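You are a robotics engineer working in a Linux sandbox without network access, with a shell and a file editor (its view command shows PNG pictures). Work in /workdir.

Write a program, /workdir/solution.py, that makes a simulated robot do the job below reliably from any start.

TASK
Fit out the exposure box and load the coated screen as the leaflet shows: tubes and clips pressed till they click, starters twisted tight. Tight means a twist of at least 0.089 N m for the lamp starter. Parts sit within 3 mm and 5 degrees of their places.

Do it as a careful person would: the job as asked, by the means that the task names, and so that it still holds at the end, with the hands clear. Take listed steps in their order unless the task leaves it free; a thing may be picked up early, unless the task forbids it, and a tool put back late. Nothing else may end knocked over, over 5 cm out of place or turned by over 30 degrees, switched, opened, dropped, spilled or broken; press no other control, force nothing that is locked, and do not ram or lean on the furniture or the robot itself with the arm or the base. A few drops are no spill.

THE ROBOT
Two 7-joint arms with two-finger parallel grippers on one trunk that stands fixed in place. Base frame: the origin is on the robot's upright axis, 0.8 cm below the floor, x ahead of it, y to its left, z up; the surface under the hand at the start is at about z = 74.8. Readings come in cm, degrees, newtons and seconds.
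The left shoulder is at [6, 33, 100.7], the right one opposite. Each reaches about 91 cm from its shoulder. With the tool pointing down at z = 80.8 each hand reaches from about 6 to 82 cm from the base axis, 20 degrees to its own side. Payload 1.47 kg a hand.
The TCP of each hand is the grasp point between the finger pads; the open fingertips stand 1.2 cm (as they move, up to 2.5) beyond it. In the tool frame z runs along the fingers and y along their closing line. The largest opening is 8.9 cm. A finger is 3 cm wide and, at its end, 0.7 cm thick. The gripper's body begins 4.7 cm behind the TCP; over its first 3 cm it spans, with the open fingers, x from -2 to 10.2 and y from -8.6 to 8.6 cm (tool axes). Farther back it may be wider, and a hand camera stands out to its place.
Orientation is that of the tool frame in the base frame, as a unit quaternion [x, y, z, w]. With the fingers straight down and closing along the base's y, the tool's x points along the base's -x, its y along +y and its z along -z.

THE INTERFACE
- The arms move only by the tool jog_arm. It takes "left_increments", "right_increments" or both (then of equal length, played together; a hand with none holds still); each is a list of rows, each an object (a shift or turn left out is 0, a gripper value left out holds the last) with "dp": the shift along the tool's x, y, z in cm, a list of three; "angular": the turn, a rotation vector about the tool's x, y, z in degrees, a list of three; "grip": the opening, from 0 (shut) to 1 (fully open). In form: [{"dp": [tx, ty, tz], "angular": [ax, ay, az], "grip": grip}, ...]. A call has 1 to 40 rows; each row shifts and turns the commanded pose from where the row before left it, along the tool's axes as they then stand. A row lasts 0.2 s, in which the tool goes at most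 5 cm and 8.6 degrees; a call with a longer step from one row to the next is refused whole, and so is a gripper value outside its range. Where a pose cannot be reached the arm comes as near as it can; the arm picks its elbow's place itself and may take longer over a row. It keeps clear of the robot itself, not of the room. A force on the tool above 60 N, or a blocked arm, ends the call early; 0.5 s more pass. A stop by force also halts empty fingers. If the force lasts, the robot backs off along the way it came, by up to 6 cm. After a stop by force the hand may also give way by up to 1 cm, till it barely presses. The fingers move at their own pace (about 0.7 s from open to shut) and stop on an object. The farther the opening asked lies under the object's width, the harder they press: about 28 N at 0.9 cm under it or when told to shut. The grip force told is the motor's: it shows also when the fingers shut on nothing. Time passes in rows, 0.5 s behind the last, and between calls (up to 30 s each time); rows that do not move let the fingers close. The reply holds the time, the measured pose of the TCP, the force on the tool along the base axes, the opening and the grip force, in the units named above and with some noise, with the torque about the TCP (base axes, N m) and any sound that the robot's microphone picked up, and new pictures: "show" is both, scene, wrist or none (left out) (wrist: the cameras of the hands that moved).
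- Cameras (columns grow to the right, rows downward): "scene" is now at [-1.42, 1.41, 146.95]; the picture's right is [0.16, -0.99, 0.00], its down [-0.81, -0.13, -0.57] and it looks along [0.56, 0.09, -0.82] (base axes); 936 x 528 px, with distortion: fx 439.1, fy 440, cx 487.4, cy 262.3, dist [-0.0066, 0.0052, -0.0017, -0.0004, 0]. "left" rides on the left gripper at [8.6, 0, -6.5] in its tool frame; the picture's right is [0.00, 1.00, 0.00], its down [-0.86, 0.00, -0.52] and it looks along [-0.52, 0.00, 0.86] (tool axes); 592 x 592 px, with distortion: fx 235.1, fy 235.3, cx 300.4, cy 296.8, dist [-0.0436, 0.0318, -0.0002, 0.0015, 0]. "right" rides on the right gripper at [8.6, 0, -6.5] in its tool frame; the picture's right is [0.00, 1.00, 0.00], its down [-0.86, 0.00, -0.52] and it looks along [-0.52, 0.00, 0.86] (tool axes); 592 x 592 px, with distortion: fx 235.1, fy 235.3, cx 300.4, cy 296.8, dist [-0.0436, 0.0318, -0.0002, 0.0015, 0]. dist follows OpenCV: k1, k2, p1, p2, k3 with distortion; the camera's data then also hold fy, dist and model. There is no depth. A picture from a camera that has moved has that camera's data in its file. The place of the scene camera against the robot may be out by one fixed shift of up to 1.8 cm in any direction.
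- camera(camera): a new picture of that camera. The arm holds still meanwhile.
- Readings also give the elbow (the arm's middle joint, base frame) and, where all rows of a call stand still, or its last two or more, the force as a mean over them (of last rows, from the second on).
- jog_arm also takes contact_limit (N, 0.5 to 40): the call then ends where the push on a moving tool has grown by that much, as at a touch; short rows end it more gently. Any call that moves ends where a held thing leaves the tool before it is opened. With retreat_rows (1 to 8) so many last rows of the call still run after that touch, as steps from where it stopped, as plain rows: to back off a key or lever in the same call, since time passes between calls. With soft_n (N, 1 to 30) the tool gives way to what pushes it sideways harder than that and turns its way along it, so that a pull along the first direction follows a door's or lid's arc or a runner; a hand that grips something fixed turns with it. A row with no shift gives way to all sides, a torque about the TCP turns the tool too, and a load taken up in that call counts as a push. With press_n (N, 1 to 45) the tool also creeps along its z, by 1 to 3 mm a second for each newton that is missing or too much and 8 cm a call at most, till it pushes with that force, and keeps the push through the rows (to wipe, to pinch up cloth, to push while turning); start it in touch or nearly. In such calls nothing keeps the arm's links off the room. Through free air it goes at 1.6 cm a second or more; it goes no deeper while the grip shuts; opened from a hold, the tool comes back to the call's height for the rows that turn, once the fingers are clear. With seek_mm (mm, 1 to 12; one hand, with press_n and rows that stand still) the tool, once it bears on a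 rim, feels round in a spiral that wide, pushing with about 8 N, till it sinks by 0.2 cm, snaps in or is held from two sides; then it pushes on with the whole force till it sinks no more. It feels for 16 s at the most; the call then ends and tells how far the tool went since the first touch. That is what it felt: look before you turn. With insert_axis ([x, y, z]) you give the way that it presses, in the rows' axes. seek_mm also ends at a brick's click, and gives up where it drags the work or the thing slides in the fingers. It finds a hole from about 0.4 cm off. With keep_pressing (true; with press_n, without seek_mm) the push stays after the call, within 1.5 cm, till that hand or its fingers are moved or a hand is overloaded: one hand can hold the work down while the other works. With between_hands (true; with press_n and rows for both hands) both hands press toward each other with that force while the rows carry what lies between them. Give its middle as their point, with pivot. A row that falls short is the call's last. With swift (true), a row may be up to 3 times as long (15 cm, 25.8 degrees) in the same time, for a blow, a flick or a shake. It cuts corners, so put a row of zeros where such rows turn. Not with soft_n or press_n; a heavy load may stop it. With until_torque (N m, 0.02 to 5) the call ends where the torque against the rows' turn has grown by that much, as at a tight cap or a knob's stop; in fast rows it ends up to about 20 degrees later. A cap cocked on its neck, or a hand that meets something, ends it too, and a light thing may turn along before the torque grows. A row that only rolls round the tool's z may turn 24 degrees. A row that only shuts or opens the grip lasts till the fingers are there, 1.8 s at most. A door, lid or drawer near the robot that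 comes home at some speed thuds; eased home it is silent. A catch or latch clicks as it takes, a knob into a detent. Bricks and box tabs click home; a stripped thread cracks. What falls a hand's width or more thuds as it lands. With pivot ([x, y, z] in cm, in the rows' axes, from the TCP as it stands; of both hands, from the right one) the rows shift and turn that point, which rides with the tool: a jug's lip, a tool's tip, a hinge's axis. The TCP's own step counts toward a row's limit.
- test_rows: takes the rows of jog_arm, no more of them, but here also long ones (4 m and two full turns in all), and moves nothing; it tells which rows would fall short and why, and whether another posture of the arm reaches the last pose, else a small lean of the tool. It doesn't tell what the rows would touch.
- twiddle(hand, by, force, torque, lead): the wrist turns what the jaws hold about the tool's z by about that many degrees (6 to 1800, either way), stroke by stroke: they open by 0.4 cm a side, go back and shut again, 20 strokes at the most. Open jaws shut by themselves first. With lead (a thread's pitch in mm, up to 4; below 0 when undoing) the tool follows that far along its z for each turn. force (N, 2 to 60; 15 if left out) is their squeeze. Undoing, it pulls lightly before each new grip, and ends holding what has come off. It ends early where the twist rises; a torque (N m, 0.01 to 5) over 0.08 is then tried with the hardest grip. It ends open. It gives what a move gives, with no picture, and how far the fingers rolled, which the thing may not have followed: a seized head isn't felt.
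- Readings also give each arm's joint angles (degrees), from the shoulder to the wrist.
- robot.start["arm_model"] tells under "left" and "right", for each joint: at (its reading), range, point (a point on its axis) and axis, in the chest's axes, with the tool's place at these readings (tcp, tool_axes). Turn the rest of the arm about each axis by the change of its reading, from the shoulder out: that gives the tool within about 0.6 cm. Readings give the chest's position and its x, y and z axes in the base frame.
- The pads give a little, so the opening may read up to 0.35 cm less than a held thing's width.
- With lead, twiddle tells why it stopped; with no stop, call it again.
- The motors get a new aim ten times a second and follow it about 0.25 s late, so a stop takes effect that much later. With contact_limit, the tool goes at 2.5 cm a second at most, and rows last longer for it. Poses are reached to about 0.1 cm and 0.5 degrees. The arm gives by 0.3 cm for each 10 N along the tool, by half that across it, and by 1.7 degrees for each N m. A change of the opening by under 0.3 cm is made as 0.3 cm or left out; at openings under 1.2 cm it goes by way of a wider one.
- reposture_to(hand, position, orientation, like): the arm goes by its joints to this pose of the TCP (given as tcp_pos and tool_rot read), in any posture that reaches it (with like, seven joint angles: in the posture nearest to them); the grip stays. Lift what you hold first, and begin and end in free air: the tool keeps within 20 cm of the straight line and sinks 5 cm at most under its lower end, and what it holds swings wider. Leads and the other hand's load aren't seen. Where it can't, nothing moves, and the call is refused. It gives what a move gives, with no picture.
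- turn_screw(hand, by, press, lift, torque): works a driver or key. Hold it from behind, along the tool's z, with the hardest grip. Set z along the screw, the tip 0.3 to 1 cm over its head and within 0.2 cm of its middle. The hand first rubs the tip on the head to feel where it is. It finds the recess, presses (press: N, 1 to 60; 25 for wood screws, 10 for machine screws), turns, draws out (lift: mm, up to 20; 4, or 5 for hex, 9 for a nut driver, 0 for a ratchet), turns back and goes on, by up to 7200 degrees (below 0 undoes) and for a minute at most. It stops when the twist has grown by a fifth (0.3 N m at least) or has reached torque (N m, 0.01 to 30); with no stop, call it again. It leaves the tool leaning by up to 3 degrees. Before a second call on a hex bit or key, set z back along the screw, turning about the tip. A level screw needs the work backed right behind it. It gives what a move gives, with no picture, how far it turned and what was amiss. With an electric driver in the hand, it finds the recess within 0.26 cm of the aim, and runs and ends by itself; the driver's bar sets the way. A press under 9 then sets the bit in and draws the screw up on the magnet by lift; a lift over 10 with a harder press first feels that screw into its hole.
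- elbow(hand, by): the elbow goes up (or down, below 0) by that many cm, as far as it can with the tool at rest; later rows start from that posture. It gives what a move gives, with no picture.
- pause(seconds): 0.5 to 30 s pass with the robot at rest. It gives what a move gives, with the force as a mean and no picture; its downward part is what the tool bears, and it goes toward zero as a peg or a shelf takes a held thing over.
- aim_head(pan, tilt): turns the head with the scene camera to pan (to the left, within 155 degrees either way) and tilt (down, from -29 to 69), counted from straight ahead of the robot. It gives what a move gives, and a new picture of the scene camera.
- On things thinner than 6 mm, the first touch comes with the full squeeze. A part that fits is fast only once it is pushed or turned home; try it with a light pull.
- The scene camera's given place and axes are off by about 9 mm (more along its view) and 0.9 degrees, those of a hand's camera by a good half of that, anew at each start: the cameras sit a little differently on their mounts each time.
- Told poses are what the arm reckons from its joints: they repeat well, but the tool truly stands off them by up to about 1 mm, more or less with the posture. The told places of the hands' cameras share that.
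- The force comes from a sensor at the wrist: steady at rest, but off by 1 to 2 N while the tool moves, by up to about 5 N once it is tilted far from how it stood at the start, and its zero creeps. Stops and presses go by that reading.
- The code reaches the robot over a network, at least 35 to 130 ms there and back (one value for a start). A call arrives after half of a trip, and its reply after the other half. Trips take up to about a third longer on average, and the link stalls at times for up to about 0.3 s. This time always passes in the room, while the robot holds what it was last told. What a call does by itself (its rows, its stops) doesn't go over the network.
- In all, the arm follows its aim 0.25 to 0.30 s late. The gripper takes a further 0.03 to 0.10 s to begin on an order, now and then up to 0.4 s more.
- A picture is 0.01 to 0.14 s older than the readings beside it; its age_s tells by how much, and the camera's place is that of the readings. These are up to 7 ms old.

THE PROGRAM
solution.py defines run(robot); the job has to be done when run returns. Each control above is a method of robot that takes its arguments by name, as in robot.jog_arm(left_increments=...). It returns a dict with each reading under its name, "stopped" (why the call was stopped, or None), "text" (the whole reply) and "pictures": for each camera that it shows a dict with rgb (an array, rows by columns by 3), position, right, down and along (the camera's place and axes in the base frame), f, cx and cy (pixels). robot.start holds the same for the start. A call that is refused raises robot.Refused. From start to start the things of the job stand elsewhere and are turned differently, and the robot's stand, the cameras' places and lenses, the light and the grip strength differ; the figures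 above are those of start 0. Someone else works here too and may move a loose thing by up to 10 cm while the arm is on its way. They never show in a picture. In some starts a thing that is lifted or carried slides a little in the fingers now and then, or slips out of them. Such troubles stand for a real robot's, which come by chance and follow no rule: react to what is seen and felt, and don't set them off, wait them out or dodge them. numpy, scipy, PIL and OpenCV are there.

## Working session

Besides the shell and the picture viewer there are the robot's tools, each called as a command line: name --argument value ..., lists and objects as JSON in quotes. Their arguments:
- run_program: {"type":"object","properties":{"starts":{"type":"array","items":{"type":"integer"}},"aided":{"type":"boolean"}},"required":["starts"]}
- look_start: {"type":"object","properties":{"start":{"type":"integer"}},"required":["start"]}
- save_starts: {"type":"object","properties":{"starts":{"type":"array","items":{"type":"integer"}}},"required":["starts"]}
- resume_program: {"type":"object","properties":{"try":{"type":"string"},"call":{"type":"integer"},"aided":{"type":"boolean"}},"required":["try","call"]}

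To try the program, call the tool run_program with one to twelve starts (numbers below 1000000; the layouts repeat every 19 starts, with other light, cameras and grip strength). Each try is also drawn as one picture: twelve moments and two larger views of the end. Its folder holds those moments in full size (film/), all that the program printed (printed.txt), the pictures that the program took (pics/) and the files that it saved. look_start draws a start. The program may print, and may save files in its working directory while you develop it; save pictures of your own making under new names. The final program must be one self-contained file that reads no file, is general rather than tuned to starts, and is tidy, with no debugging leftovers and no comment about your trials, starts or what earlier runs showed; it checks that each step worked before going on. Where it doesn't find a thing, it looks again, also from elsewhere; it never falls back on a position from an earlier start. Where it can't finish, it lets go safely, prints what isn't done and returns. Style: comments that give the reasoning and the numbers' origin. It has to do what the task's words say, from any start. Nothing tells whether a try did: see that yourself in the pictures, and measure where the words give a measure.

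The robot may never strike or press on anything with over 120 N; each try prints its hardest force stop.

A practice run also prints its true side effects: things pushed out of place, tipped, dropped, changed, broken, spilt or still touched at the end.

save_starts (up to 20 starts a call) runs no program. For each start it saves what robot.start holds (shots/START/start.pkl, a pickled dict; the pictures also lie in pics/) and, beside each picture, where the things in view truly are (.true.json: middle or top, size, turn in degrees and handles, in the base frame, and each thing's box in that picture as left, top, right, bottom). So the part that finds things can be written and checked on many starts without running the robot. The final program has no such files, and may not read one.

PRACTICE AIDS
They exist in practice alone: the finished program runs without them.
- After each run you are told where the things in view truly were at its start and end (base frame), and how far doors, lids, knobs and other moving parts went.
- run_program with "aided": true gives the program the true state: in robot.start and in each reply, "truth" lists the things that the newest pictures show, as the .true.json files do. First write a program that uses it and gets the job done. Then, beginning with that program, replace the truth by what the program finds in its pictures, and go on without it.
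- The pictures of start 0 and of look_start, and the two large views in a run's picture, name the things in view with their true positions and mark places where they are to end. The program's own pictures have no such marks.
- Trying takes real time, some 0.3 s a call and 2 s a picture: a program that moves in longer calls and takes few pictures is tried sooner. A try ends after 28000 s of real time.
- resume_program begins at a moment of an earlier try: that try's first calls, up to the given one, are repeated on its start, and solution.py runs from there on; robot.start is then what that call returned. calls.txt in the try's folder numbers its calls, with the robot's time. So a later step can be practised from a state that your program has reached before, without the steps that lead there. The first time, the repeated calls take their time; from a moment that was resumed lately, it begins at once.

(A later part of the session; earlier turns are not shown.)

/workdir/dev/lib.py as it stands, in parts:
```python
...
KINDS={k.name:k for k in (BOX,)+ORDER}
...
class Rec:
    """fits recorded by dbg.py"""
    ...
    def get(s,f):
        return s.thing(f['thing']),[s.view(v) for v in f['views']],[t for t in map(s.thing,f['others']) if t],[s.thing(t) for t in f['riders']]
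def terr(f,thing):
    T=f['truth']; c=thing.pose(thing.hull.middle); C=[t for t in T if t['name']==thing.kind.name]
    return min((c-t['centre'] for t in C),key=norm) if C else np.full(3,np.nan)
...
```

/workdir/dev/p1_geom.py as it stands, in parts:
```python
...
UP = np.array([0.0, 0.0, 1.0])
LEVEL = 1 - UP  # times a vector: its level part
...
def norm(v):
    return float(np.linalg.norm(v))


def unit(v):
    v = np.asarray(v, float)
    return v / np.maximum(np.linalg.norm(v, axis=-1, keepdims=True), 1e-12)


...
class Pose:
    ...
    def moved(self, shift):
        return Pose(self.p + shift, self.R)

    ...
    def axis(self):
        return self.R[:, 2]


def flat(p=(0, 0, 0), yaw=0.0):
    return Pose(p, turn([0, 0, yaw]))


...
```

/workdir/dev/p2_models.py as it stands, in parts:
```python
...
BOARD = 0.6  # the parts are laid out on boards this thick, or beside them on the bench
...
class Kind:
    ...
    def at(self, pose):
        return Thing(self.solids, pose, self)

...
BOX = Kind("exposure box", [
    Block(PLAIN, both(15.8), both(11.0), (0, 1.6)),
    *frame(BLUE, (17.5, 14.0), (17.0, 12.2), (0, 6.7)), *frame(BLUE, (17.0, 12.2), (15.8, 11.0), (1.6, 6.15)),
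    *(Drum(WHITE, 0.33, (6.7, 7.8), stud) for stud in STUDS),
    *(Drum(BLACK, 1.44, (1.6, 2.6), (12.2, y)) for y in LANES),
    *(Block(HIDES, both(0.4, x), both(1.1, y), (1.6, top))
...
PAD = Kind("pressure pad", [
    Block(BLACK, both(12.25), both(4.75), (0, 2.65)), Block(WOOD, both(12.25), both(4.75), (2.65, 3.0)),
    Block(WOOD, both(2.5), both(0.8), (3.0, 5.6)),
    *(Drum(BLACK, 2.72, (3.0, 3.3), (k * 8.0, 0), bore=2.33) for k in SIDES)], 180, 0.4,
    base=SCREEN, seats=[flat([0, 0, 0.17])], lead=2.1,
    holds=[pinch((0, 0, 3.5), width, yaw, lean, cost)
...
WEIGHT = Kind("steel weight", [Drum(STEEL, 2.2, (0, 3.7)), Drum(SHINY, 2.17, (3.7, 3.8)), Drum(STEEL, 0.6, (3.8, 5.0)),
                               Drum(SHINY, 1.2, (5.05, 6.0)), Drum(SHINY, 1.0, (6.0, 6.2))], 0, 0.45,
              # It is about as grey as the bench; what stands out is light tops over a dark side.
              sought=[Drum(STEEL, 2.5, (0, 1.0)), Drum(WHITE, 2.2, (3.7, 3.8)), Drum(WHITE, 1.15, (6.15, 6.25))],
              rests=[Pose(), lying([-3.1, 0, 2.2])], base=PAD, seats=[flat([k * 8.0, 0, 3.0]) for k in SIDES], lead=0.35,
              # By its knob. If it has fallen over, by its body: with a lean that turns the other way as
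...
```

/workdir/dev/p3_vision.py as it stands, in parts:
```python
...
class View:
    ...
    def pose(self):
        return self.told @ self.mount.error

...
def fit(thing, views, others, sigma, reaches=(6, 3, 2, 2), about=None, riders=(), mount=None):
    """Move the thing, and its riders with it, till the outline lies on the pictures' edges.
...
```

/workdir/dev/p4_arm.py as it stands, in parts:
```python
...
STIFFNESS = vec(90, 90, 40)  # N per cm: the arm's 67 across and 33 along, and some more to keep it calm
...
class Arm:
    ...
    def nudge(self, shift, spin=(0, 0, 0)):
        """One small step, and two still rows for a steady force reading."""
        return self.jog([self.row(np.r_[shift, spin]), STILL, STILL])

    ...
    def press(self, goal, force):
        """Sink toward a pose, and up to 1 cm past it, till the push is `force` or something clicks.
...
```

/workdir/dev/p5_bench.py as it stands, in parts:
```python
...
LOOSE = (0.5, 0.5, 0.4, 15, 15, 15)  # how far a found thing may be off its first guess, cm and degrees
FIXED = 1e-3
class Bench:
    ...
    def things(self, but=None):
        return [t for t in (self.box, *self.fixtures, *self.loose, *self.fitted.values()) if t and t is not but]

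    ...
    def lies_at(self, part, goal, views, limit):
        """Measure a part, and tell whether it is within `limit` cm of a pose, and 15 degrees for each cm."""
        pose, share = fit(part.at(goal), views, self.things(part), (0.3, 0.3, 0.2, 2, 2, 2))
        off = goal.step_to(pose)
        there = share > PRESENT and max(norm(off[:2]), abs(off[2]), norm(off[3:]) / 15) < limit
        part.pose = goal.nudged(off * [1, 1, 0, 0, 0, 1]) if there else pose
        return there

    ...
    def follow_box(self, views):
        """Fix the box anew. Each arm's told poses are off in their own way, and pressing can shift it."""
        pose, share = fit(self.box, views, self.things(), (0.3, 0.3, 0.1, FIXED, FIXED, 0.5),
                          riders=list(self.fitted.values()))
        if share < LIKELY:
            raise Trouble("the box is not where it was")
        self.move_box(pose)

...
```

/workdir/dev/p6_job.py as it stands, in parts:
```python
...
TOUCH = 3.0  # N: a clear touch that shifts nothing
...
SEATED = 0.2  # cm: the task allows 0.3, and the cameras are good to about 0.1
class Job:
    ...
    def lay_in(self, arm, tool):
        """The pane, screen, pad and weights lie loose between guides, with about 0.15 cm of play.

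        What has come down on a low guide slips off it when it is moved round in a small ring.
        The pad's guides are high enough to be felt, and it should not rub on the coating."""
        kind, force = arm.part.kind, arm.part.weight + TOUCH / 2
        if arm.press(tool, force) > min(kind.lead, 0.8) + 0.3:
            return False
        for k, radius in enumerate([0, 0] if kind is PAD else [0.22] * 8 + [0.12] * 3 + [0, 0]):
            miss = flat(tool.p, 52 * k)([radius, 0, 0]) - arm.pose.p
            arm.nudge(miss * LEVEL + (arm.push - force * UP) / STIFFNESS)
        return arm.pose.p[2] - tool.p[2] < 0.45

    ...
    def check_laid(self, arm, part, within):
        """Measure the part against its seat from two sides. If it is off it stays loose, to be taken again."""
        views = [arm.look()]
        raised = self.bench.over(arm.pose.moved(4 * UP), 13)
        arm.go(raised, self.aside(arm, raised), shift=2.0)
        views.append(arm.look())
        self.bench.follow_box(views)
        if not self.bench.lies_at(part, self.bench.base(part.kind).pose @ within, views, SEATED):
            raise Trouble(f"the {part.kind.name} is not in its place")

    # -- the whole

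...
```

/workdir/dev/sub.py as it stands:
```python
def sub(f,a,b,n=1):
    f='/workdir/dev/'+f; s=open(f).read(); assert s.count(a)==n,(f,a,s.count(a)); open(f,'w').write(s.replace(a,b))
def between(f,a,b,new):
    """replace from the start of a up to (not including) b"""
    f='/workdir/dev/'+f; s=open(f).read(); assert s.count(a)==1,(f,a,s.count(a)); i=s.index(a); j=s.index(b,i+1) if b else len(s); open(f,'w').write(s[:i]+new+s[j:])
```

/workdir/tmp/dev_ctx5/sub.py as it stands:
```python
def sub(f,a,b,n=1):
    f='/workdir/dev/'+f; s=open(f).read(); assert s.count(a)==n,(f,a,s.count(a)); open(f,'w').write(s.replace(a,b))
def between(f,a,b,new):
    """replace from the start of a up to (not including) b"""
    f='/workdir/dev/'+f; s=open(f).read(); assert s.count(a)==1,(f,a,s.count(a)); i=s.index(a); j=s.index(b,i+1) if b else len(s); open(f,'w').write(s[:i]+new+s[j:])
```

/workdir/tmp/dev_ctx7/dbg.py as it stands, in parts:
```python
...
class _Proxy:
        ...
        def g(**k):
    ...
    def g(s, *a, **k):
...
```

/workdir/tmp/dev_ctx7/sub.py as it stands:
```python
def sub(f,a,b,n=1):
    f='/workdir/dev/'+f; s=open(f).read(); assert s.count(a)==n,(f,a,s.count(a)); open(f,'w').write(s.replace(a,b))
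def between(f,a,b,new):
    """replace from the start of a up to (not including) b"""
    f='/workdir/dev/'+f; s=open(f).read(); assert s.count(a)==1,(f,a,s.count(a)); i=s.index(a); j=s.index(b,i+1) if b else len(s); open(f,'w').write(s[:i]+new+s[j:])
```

```bash
cd /workdir && export OMP_NUM_THREADS=1 OPENBLAS_NUM_THREADS=1 && cat > /tmp/t.py <<'EOF'
import sys,time; sys.path.insert(0,'/workdir/dev')
from lib import *
out=collections.defaultdict(list)
for d in sorted(glob.glob('/workdir/data/032_start*')):
    R=Rec(d)
    for f in R.fits:
        if f['who']=='measure' and len(f['views'])==2 and f['views'][1][0]==f['views'][0][0]+1 and f['views'][0][1]<8 and KINDS[f['thing'][0]].size<5:
            t,V,O,_=R.get(f); level=[o for o in O if o.kind is BOX][0].pose.p[2]
            p1=fit(t,V,O,(*LOOSE[:3], FIXED, FIXED, 5),(2,2))[0]
            rest=min(t.kind.rests,key=lambda r:abs(r.axis[2]-p1.axis[2]))
            floor=p1.p[2]-rest.p[2]-level; g=[g for g in (0,BOARD) if abs(g-floor)<0.3]
            if not g: continue
            p2=fit(t.at(p1.moved((g[0]-floor)*UP)),V,O,(*LOOSE[:2],0.02, FIXED, FIXED, 5),(3,2,2))[0]
            x=unit(V[1].tool.R[:,0]*LEVEL); A=np.array([x,np.cross(UP,x),UP])
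            e1,e2=A@terr(f,t.at(p1)),A@terr(f,t.at(p2))
            if norm(e1)<1: out[t.kind.name,round(abs(p1.axis[2]))].append(np.r_[e1,e2])
for k,v in sorted(out.items()): print(k,len(v),'mean',np.mean(v,0),'sd',np.std(v,0),'max',np.abs(v).max(0))
EOF
python3 /tmp/t.py
```

```text
('lamp starter', 0) 25 mean [ 0.   -0.01  0.02 -0.01 -0.01  0.01] sd [0.04 0.04 0.07 0.05 0.04 0.05] max [0.1  0.1  0.17 0.1  0.1  0.12]
('lamp starter', 1) 14 mean [0.02 0.01 0.02 0.01 0.   0.01] sd [0.05 0.04 0.05 0.05 0.04 0.05] max [0.12 0.06 0.14 0.11 0.06 0.12]
('pane clip', 1) 45 mean [ 0.01 -0.01  0.07 -0.01 -0.01  0.02] sd [0.05 0.05 0.05 0.05 0.05 0.05] max [0.1  0.12 0.17 0.13 0.11 0.13]
('steel weight', 1) 14 mean [-0.06 -0.01  0.   -0.09 -0.01 -0.06] sd [0.04 0.05 0.1  0.05 0.05 0.06] max [0.12 0.08 0.18 0.2  0.08 0.14]
```

```bash
cd /workdir && export OMP_NUM_THREADS=1 OPENBLAS_NUM_THREADS=1 && cat > /tmp/e.py <<'EOF'
import sys; sys.path.insert(0,'/workdir/dev')
from sub import *
between('p6_job.py','''        What has come down on a low guide''','''        return arm.pose.p[2] - tool.p[2] < 0.45''','''        What has come down on a low guide slips off it when it is moved round in a small ring. The pad's
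        guides are high enough to be felt. A weight is left alone once it is in, or it would drag the pad."""
        kind, force = arm.part.kind, arm.part.weight + TOUCH / 2
        high = arm.press(tool, force)
        if high > min(kind.lead, 0.8) + 0.3:
            return False
        for k, radius in enumerate([0, 0] if kind is PAD else [0.1, 0.16] + [0.22] * 7 + [0.12] * 3 + [0, 0]):
            miss = flat(tool.p, 52 * k)([radius, 0, 0]) - arm.pose.p
            if kind is WEIGHT and (-miss[2] < max(0.18, high - 0.18) or norm(arm.push[:2]) > 0.6 * force):
                break
            arm.nudge(miss * LEVEL + (arm.push - force * UP) / STIFFNESS)
            self.twists = getattr(self, "twists", []) + ["%.2f:%.1f/%.1f" % (arm.pose.p[2] - tool.p[2], norm(arm.push[:2]), arm.push[2])]  #DEV
''')
sub('p6_job.py','''        self.bench.follow_box(views)
        if not self.bench.lies_at(part, self.bench.base(part.kind).pose @ within, views, SEATED):''','''        self.bench.follow_box(views)
        base = self.bench.base(part.kind)
        if base.kind is PAD:  # it lies loose itself
            base.pose = fit(base, views, self.bench.things(), (0.1, 0.1, FIXED, FIXED, FIXED, 0.3))[0]
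        if not self.bench.lies_at(part, base.pose @ within, views, SEATED):''')
EOF
python3 /tmp/e.py; f(){ awk -v a=$2 -v b=$3 '{n=substr($1,2)+0} n>=a && n<=b' data/032_start$1/log.txt | grep -v "TEXT\|fit expo" | cut -c1-210; }; f 53 834 862 | grep -v " fit [^p]"; grep -n -B6 -A3 "not where it was" data/032_start{53,59,48}/log.txt | grep -v TEXT | cut -c10-200 | head -50; grep -B3 -A12 "err \[-4.58" data/032_start47/log.txt | cut -c1-170
```

```text
[834 1272 p75]   TROUBLE the pane clip does not go home
[834 1272 p75]  empty_hands
[834 1272 p75]   set_down opt(right c1.1 lean12 op3.4 [49.38 17.01 79.9 ])
[836 1276 p76]    in hand pane clip step [ 0.05 -0.    0.02] [0.  0.5 0. ] share 0.50 was err [-0.32 -0.49 -1.07] tilt 4 now err [-0.28 -0.43 -1.08] tilt 4
[838 1279 p77]    in hand pane clip step [ 0.04 -0.    0.01] [0.  0.4 0. ] share 0.50 was err [-0.3  -0.46 -1.05] tilt 4 now err [-0.27 -0.41 -1.06] tilt 4
[842 1284 p77]    press P[49.64 17.42 84.24] 1.60
[853 1297 p77]     => -1.02 F [ 0.8 -0.5  2.5] click False
[855 1299 p77]  look_again pane clip
[862 1324 p80]   review  
[862 1324 p80]    => scr[73.9 45.8 74. ] pad[ 76.9 -30.   73.8] cli[ 54.9 -29.7  73.7] cli[ 67.6 -42.2  73.2] wei[66.1 -9.6 73.6] wei[ 61.3 -22.2  73.9] cli[49.4 17.1 78.9]
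[862 1324 p80]  pick pane clip@[ 54.92 -29.69  73.7 ] opt(right c1.3 lean12 op3.4 [ 54.92 -29.69  73.7 ]) opt(right c1.0 lean12 op3.4 [49.07 25.76 79.95])
start53/log.txt-258-[346 615 p45]    press P[71.24 11.36 79.9 ] 3.00
start53/log.txt-259-[353 624 p45]     => 0.01 F [0.2 0.3 3.9] click False
start53/log.txt-260-[387 664 p45]    => True off [-0.03 -0.05 -0.09] F [-0.37 -0.75  3.8 ] M [-0.03 -0.01  0.23] 8:0.00 16:-0.03 24:-0.00 32:-0.01 40:0.00 48:-0.00 56:-0.02 64:-0.01 72:-0.01 
start53/log.txt-261-[389 667 p45]  pick lamp starter@[ 55.25 -18.37  75.66] opt(left c1.0 lean12 op3.7 [ 55.25 -18.37  75.66]) opt(left c2.7 lean12 op2.7 [70.86  5.14 77.07])
start53/log.txt-262-[391 672 p46]   fit lamp starter 1 step [-0.04 -0.08 -0.   -0.04 -0.21  0.  ] share 0.78 err [ 0.01 -0.05  0.05]
start53/log.txt-263-[394 676 p47]   fit lamp starter 1 step [ 0.07  0.03 -0.   -0.01  0.02 -0.  ] share 0.02 err [4.18 6.38 0.05]
start53/log.txt:264:[394 676 p47]   TROUBLE the lamp starter is not where it was
start53/log.txt-265-[394 676 p47]  empty_hands
start53/log.txt-266-[394 676 p47]  look_again lamp starter
start53/log.txt-267-[401 700 p50]   review  

start59/log.txt-200-[269 481 p36]     STOPPED jog_arm  it sank and bears again, or is held from two sides; the commanded pos
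start59/log.txt-202-[269 481 p36]     seek: ['the left tool went since the first touch: [-0.04, 0.01, -0.02]', 'stopped in row 3 (left hand): it sank and bears again, or is held from two side
start59/log.txt-203-[286 502 p36]    => True off [-0.02  0.06  0.1 ] F [ 0.1 -0.1  4.7] M [0.02 0.14 0.22] 8:0.01 16:0.01 24:-0.00 32:0.02 40:0.01 48:0.02 56:0.02 64:0.03 72:0.05 80:0.07 83:0
start59/log.txt-204-[289 506 p36]  pick lamp starter@[55.57 -6.12 76.51] opt(right c0.9 lean0 op3.7 [55.57 -6.12 76.51]) opt(left c1.3 lean0 op2.7 [49.88 22.36 78.74])
start59/log.txt-205-[292 517 p37]   fit lamp starter 1 step [-0.09 -0.15 -0.01  0.06  0.04 -0.48] share 0.20 err [-2.42 -1.37  0.  ] tilt 90
start59/log.txt:206:[292 517 p37]   TROUBLE the lamp starter is not where it was
start59/log.txt-207-[292 517 p37]  empty_hands
start59/log.txt-208-[292 517 p37]  look_again lamp starter
start59/log.txt-209-[299 532 p40]   review  

start48/log.txt-942-[1042 1681 p102]   fit pane clip 1 step [-0.06 -0.04 -0.   -0.1   0.09  0.  ] share 0.71 err [-0.   -0.07 -0.05]
start48/log.txt-946-[1045 1687 p103]   fit pane clip 1 step [0. 0. 0. 0. 0. 0.] share 0.00 err [ 5.   -2.57 -0.05]
start48/log.txt:947:[1045 1687 p103]   TROUBLE the pane clip is not where it was
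start48/log.txt-948-[1045 1687 p103]  empty_hands
start48/log.txt-949-[1045 1687 p103]  look_again pane clip
[821 1315 p90]   fit pressure pad 2 step [ 0.19 -0.07 -0.17  0.05 -0.79 -0.13] share 0.35 err [-1.05  0.43 -0.13] tilt 2
[821 1315 p90]   fit pressure pad 2 step [-0.07  0.05 -0.18  0.06 -0.7  -0.12] share 0.33 err [-2.49  1.05 -0.08] tilt 2
[821 1315 p90]   fit pressure pad 2 step [ 0.06 -0.02 -0.19  0.   -0.67 -0.12] share 0.32 err [-3.55  1.51 -0.05] tilt 2
[821 1315 p90]   fit pressure pad 2 step [ 0.18 -0.06 -0.02  0.87  0.36  0.  ] share 0.33 err [-4.58  1.93  0.17] tilt 2
[829 1324 p90]   close_on left pressure pad@[81.7  -3.07 73.8 ] 
[830 1325 p90]    => w 1.60 F [ 0.6  -0.1   0.21] j [ 21.  68.   9.  55. -19.  21.  13.]
[831 1327 p90]   => True WEIGHT pressure pad 2.2 w 1.60
[831 1327 p90]  place opt(left c3.6 lean40 op3.2 [49.53 25.2  80.26]) P[0.   0.   0.17]
[834 1333 p91]   in hand pressure pad step [ 0.03  0.01 -0.01] [-0.2  0.   0. ] share 0.75 was err [-0.01  0.01  0.1 ] tilt 1 now err [-0.02 -0.01  0.12] tilt 1
[834 1333 p91]   fit exposure box 1 step [ 0.06 -0.05  0.   -0.    0.   -0.08] share 0.73 err [-0.04 -0.09 -0.01]
[836 1336 p92]   in hand pressure pad step [ 0.01 -0.   -0.01] [ 0.1 -0.  -0.1] share 0.88 was err [ 0.01 -0.03  0.05] tilt 1 now err [ 0.02 -0.03  0.06] tilt 1
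[836 1336 p92]   fit exposure box 2 step [ 0.01 -0.01  0.01 -0.    0.    0.01] share 0.74 err [-0.03 -0.1   0.01]
[840 1341 p92]   lay_in left P[49.36 26.15 86.68]
[840 1341 p92]    press P[49.36 26.15 86.68] 3.69
[854 1359 p92]     => 0.06 F [ 0.08 -0.34  4.79] click False
[856 1361 p92]    => True off [-0.02  0.02  0.05] F [ 0.19 -0.52  4.29] M [-0.24 -0.32  0.02] 
```

```bash
cd /workdir; cat dev/build.sh; wc -l dev/p*.py; cat dev/dbg.py
```

```text
#!/bin/bash
# usage: build.sh [extra file]  -> solution.py
cd /workdir; cat dev/p[0-9]*_*.py $1 > solution.py; python3 -m py_compile solution.py && wc -l solution.py
  262 dev/p1_geom.py
  183 dev/p2_models.py
  290 dev/p3_vision.py
  232 dev/p4_arm.py
  393 dev/p5_bench.py
  500 dev/p6_job.py
   13 dev/pic.py
 1873 total


# ======================= DEV logging wrapper =======================
import time as _time, pickle as _pickle, traceback as _tb
np.set_printoptions(linewidth=200, precision=2, suppress=True)
_S = dict(n=0, t=0.0, truth=[], depth=0, log=None, pic=0, job=None)
def L(*a):
    if _S['log'] is None: _S['log'] = open('log.txt', 'w')
    print('[%d %.0f p%d]' % (_S['n'], _S['t'], _S['pic']) + ' ' * (1 + _S['depth']), *a, file=_S['log'], flush=True)
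class _Proxy:
    def __init__(s, r): s._r = r; s.start = r.start; s.Refused = r.Refused
    def __getattr__(s, name):
        f = getattr(s._r, name)
        def g(**k):
            try: r = f(**k)
            except s._r.Refused as e:
                _S['n'] += 1; L('REFUSED', name, str(e)[:300]); raise
            _S['n'] += 1; _S['t'] = r.get('time_s', 0)
            if _S['t'] > 2600: raise RuntimeError('dev time cap')
            if r.get('truth'): _S['truth'] = r['truth']
            if r.get('pictures'): _S['pic'] += 1
            if r.get('stopped'): L('STOPPED', name, r['stopped'].split(':',1)[-1][:70])
            m = re.findall('heard[^\n]*', r['text'])
            if m: L(*m)
            t = [l for l in r['text'].split('\n') if l and not re.match('(left|right|time|chest|head|stopped|heard|picture)', l) or 'short' in l or 'first touch' in l]
            if t: L('TEXT', ' | '.join(t)[:300])
            if 'seek_mm' in k: L('seek:', [l for l in r['text'].split('\n') if not re.match('(left_|right_|time|chest|head|.* joints allow)', l)])
            return r
        return g
def _true(part):
    T = _S['truth']; T = T.get('things', []) if isinstance(T, dict) else T
    c = part.pose(part.hull.middle); C = [t for t in T if t['name'] == part.kind.name and 'centre' in t]
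    if not C: return ''
    t = min(C, key=lambda t: norm(vec(*t['centre']) - c))
    return 'err %s' % (c - t['centre']) + (' tilt %s' % t['tilt'] if t.get('tilt') else '')
def _d(x):
    if isinstance(x, Arm): return x.side
    if isinstance(x, Thing): return '%s@%s' % (x.kind.name if x.kind else '?', x.pose.p)
    if isinstance(x, Kind): return x.name
    if isinstance(x, Pose): return 'P%s' % x.p
    if isinstance(x, Option): return 'opt(%s c%.1f lean%.0f op%.1f %s)' % (x.arm.side, x.cost, angle_between((x.pose @ x.hold.tool).axis, -UP), x.opening, x.pose.p)
    if isinstance(x, (int, float, bool, np.floating, np.bool_)): return '%.2f' % x
    return ''
def _wrap(cls, name, after=None):
    f = getattr(cls, name)
    def g(s, *a, **k):
        L(name, *[_d(x) for x in a]); _S['depth'] += 1
        try:
            r = f(s, *a, **k)
            if after: L('=>', after(s, r, *a))
            return r
        except Trouble as e:
            if not getattr(e, 'told', 0): L('TROUBLE', e); e.told = 1
            raise
        finally: _S['depth'] -= 1
    setattr(cls, name, g)
for _n in 'survey look_again hand_over place set_down turn_over empty_hands feel_for_hole'.split():
    if hasattr(Job, _n): _wrap(Job, _n)
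for _n in 'seat_tube seat_clip seat_starter lay_in'.split():
    _wrap(Job, _n, lambda s, r, arm, tool, *a: '%s off %s F %s M %s ' % (r, arm.pose.p - tool.p, arm.push, arm.moment) + ' '.join(s.__dict__.pop('twists', [])))
_wrap(Job, 'calibrate', lambda s, r, arm, *a: '%s %s box %s %.1f %s' % (arm.mount.error.p, turn_of(arm.mount.error.R), s.bench.box.pose.p, s.bench.box.pose.yaw, _true(s.bench.box)))
_wrap(Job, 'close_on', lambda s, r, arm, *a: 'w %.2f F %s j %s' % (arm.width, arm.push, arm.joints.round()))
_wrap(Job, 'check_laid'); _wrap(Job, 'inspect'); _wrap(Job, 'wind_back'); _wrap(Job, 'holds_fast', lambda s, r, *a: r); _wrap(Job, 'tip_up', lambda s, r, arm, *a: 'tip %.0f F %s M %s w %.2f' % (arm.part.tip, arm.push, arm.moment, arm.width)); _wrap(Job, 'tip', lambda s, r, arm, *a: 'F %s M %s w %.2f' % (arm.push, arm.moment, arm.width))
_wrap(Arm, 'press', lambda s, r, *a: '%.2f F %s click %s' % (r, s.push, s.clicked))
_wrap(Arm, 'reposture'); _wrap(Job, 'pick', lambda s, r, part, take, put: '%s WEIGHT %s %.1f w %.2f' % (r, part.kind.name, part.weight, take.arm.width))
_wrap(Bench, 'review', lambda s, r, *a: ' '.join(p.kind.name.split()[1][:3] + str(p.pose.p.round(1)) for p in s.loose))
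_fit, _find = fit, Bench.find
def fit(thing, views, *a, **k):
    pose, share = _fit(thing, views, *a, **k)
    if not _S.get('quiet'): L('fit', thing.kind.name, len(views), 'step', thing.pose.step_to(pose), 'share %.2f' % share, _true(thing.at(pose)))
    if not _S.get('quiet'):
        _REC.append(dict(n=_S['n'], who=_tb.extract_stack()[-2].name, thing=_pl(thing), views=[(v.index, v.width, v.mount.error.p, v.mount.error.R, [_pl(t) for t in v.hand]) for v in views],
            others=[_pl(t) for t in a[0] if t is not thing and t not in k.get('riders', ())], args=a[1:], riders=[_pl(t) for t in k.get('riders', ())], result=(pose.p, pose.R, share), truth=_S['truth']))
    return pose, share
_REC = []
_fih = fit_in_hand
def fit_in_hand(part, tool, view, others, suspect):
    _S['quiet'] = 1; pose = _fih(part, tool, view, others, suspect); _S['quiet'] = 0
    share = _fit(part.at(pose), [view], others, [1e-3] * 6, (2,))[1]; pin = tool @ Pose([0, 0, 1.5]); d = pin.inv() @ pose @ part.pose.inv() @ pin
    L('in hand', part.kind.name, 'step', d.p, turn_of(d.R).round(1), 'share %.2f' % share, 'was', _true(part), 'now', _true(part.at(pose)))
    _REC.append(dict(n=_S['n'], who='measure_grasp', thing=_pl(part), views=[(v.index, v.width, v.mount.error.p, v.mount.error.R, [_pl(t) for t in v.hand]) for v in [view]],
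            others=[_pl(t) for t in others], riders=[], result=(pose.p, pose.R, share), truth=_S['truth']))
    return pose
def _pl(t): return (t.kind.name if t.kind else None, t.pose.p, t.pose.R)
_look = Arm.look
def _l(s):
    v = _look(s); v.index = _S['pic']; v.width = s.width; return v
Arm.look = _l
def _qfind(s, kind, *a, **k):
    _S['quiet'] = 1
    try: r = _find(s, kind, *a, **k)
    finally: _S['quiet'] = 0
    L('find', kind.name, len(r), np.sort([t[1] for t in s.tried])[::-1][:7])
    return r
Bench.find = _qfind
_fit_all = Job.fit_all
def _save(job, name):
    robot = job.robot
    for o in (job, *job.arms): o.robot = None
    try: L('STATE', name)
    finally:
        for o in (job, *job.arms): o.robot = robot
def _fa(s, kind):
    L('=====', kind.name); return _fit_all(s, kind)
Job.fit_all = _fa
_run = run
def run(robot):
    t0 = _time.process_time()
    try: _run(_Proxy(robot))
    except Exception:
        L(_tb.format_exc()); print(_tb.format_exc()[-700:])
    _pickle.dump(_REC, open('fits.pkl', 'wb'))
    print('calls %d pics %d time %.0f cpu %.0f' % (_S['n'], _S['pic'], _S['t'], _time.process_time() - t0))
```

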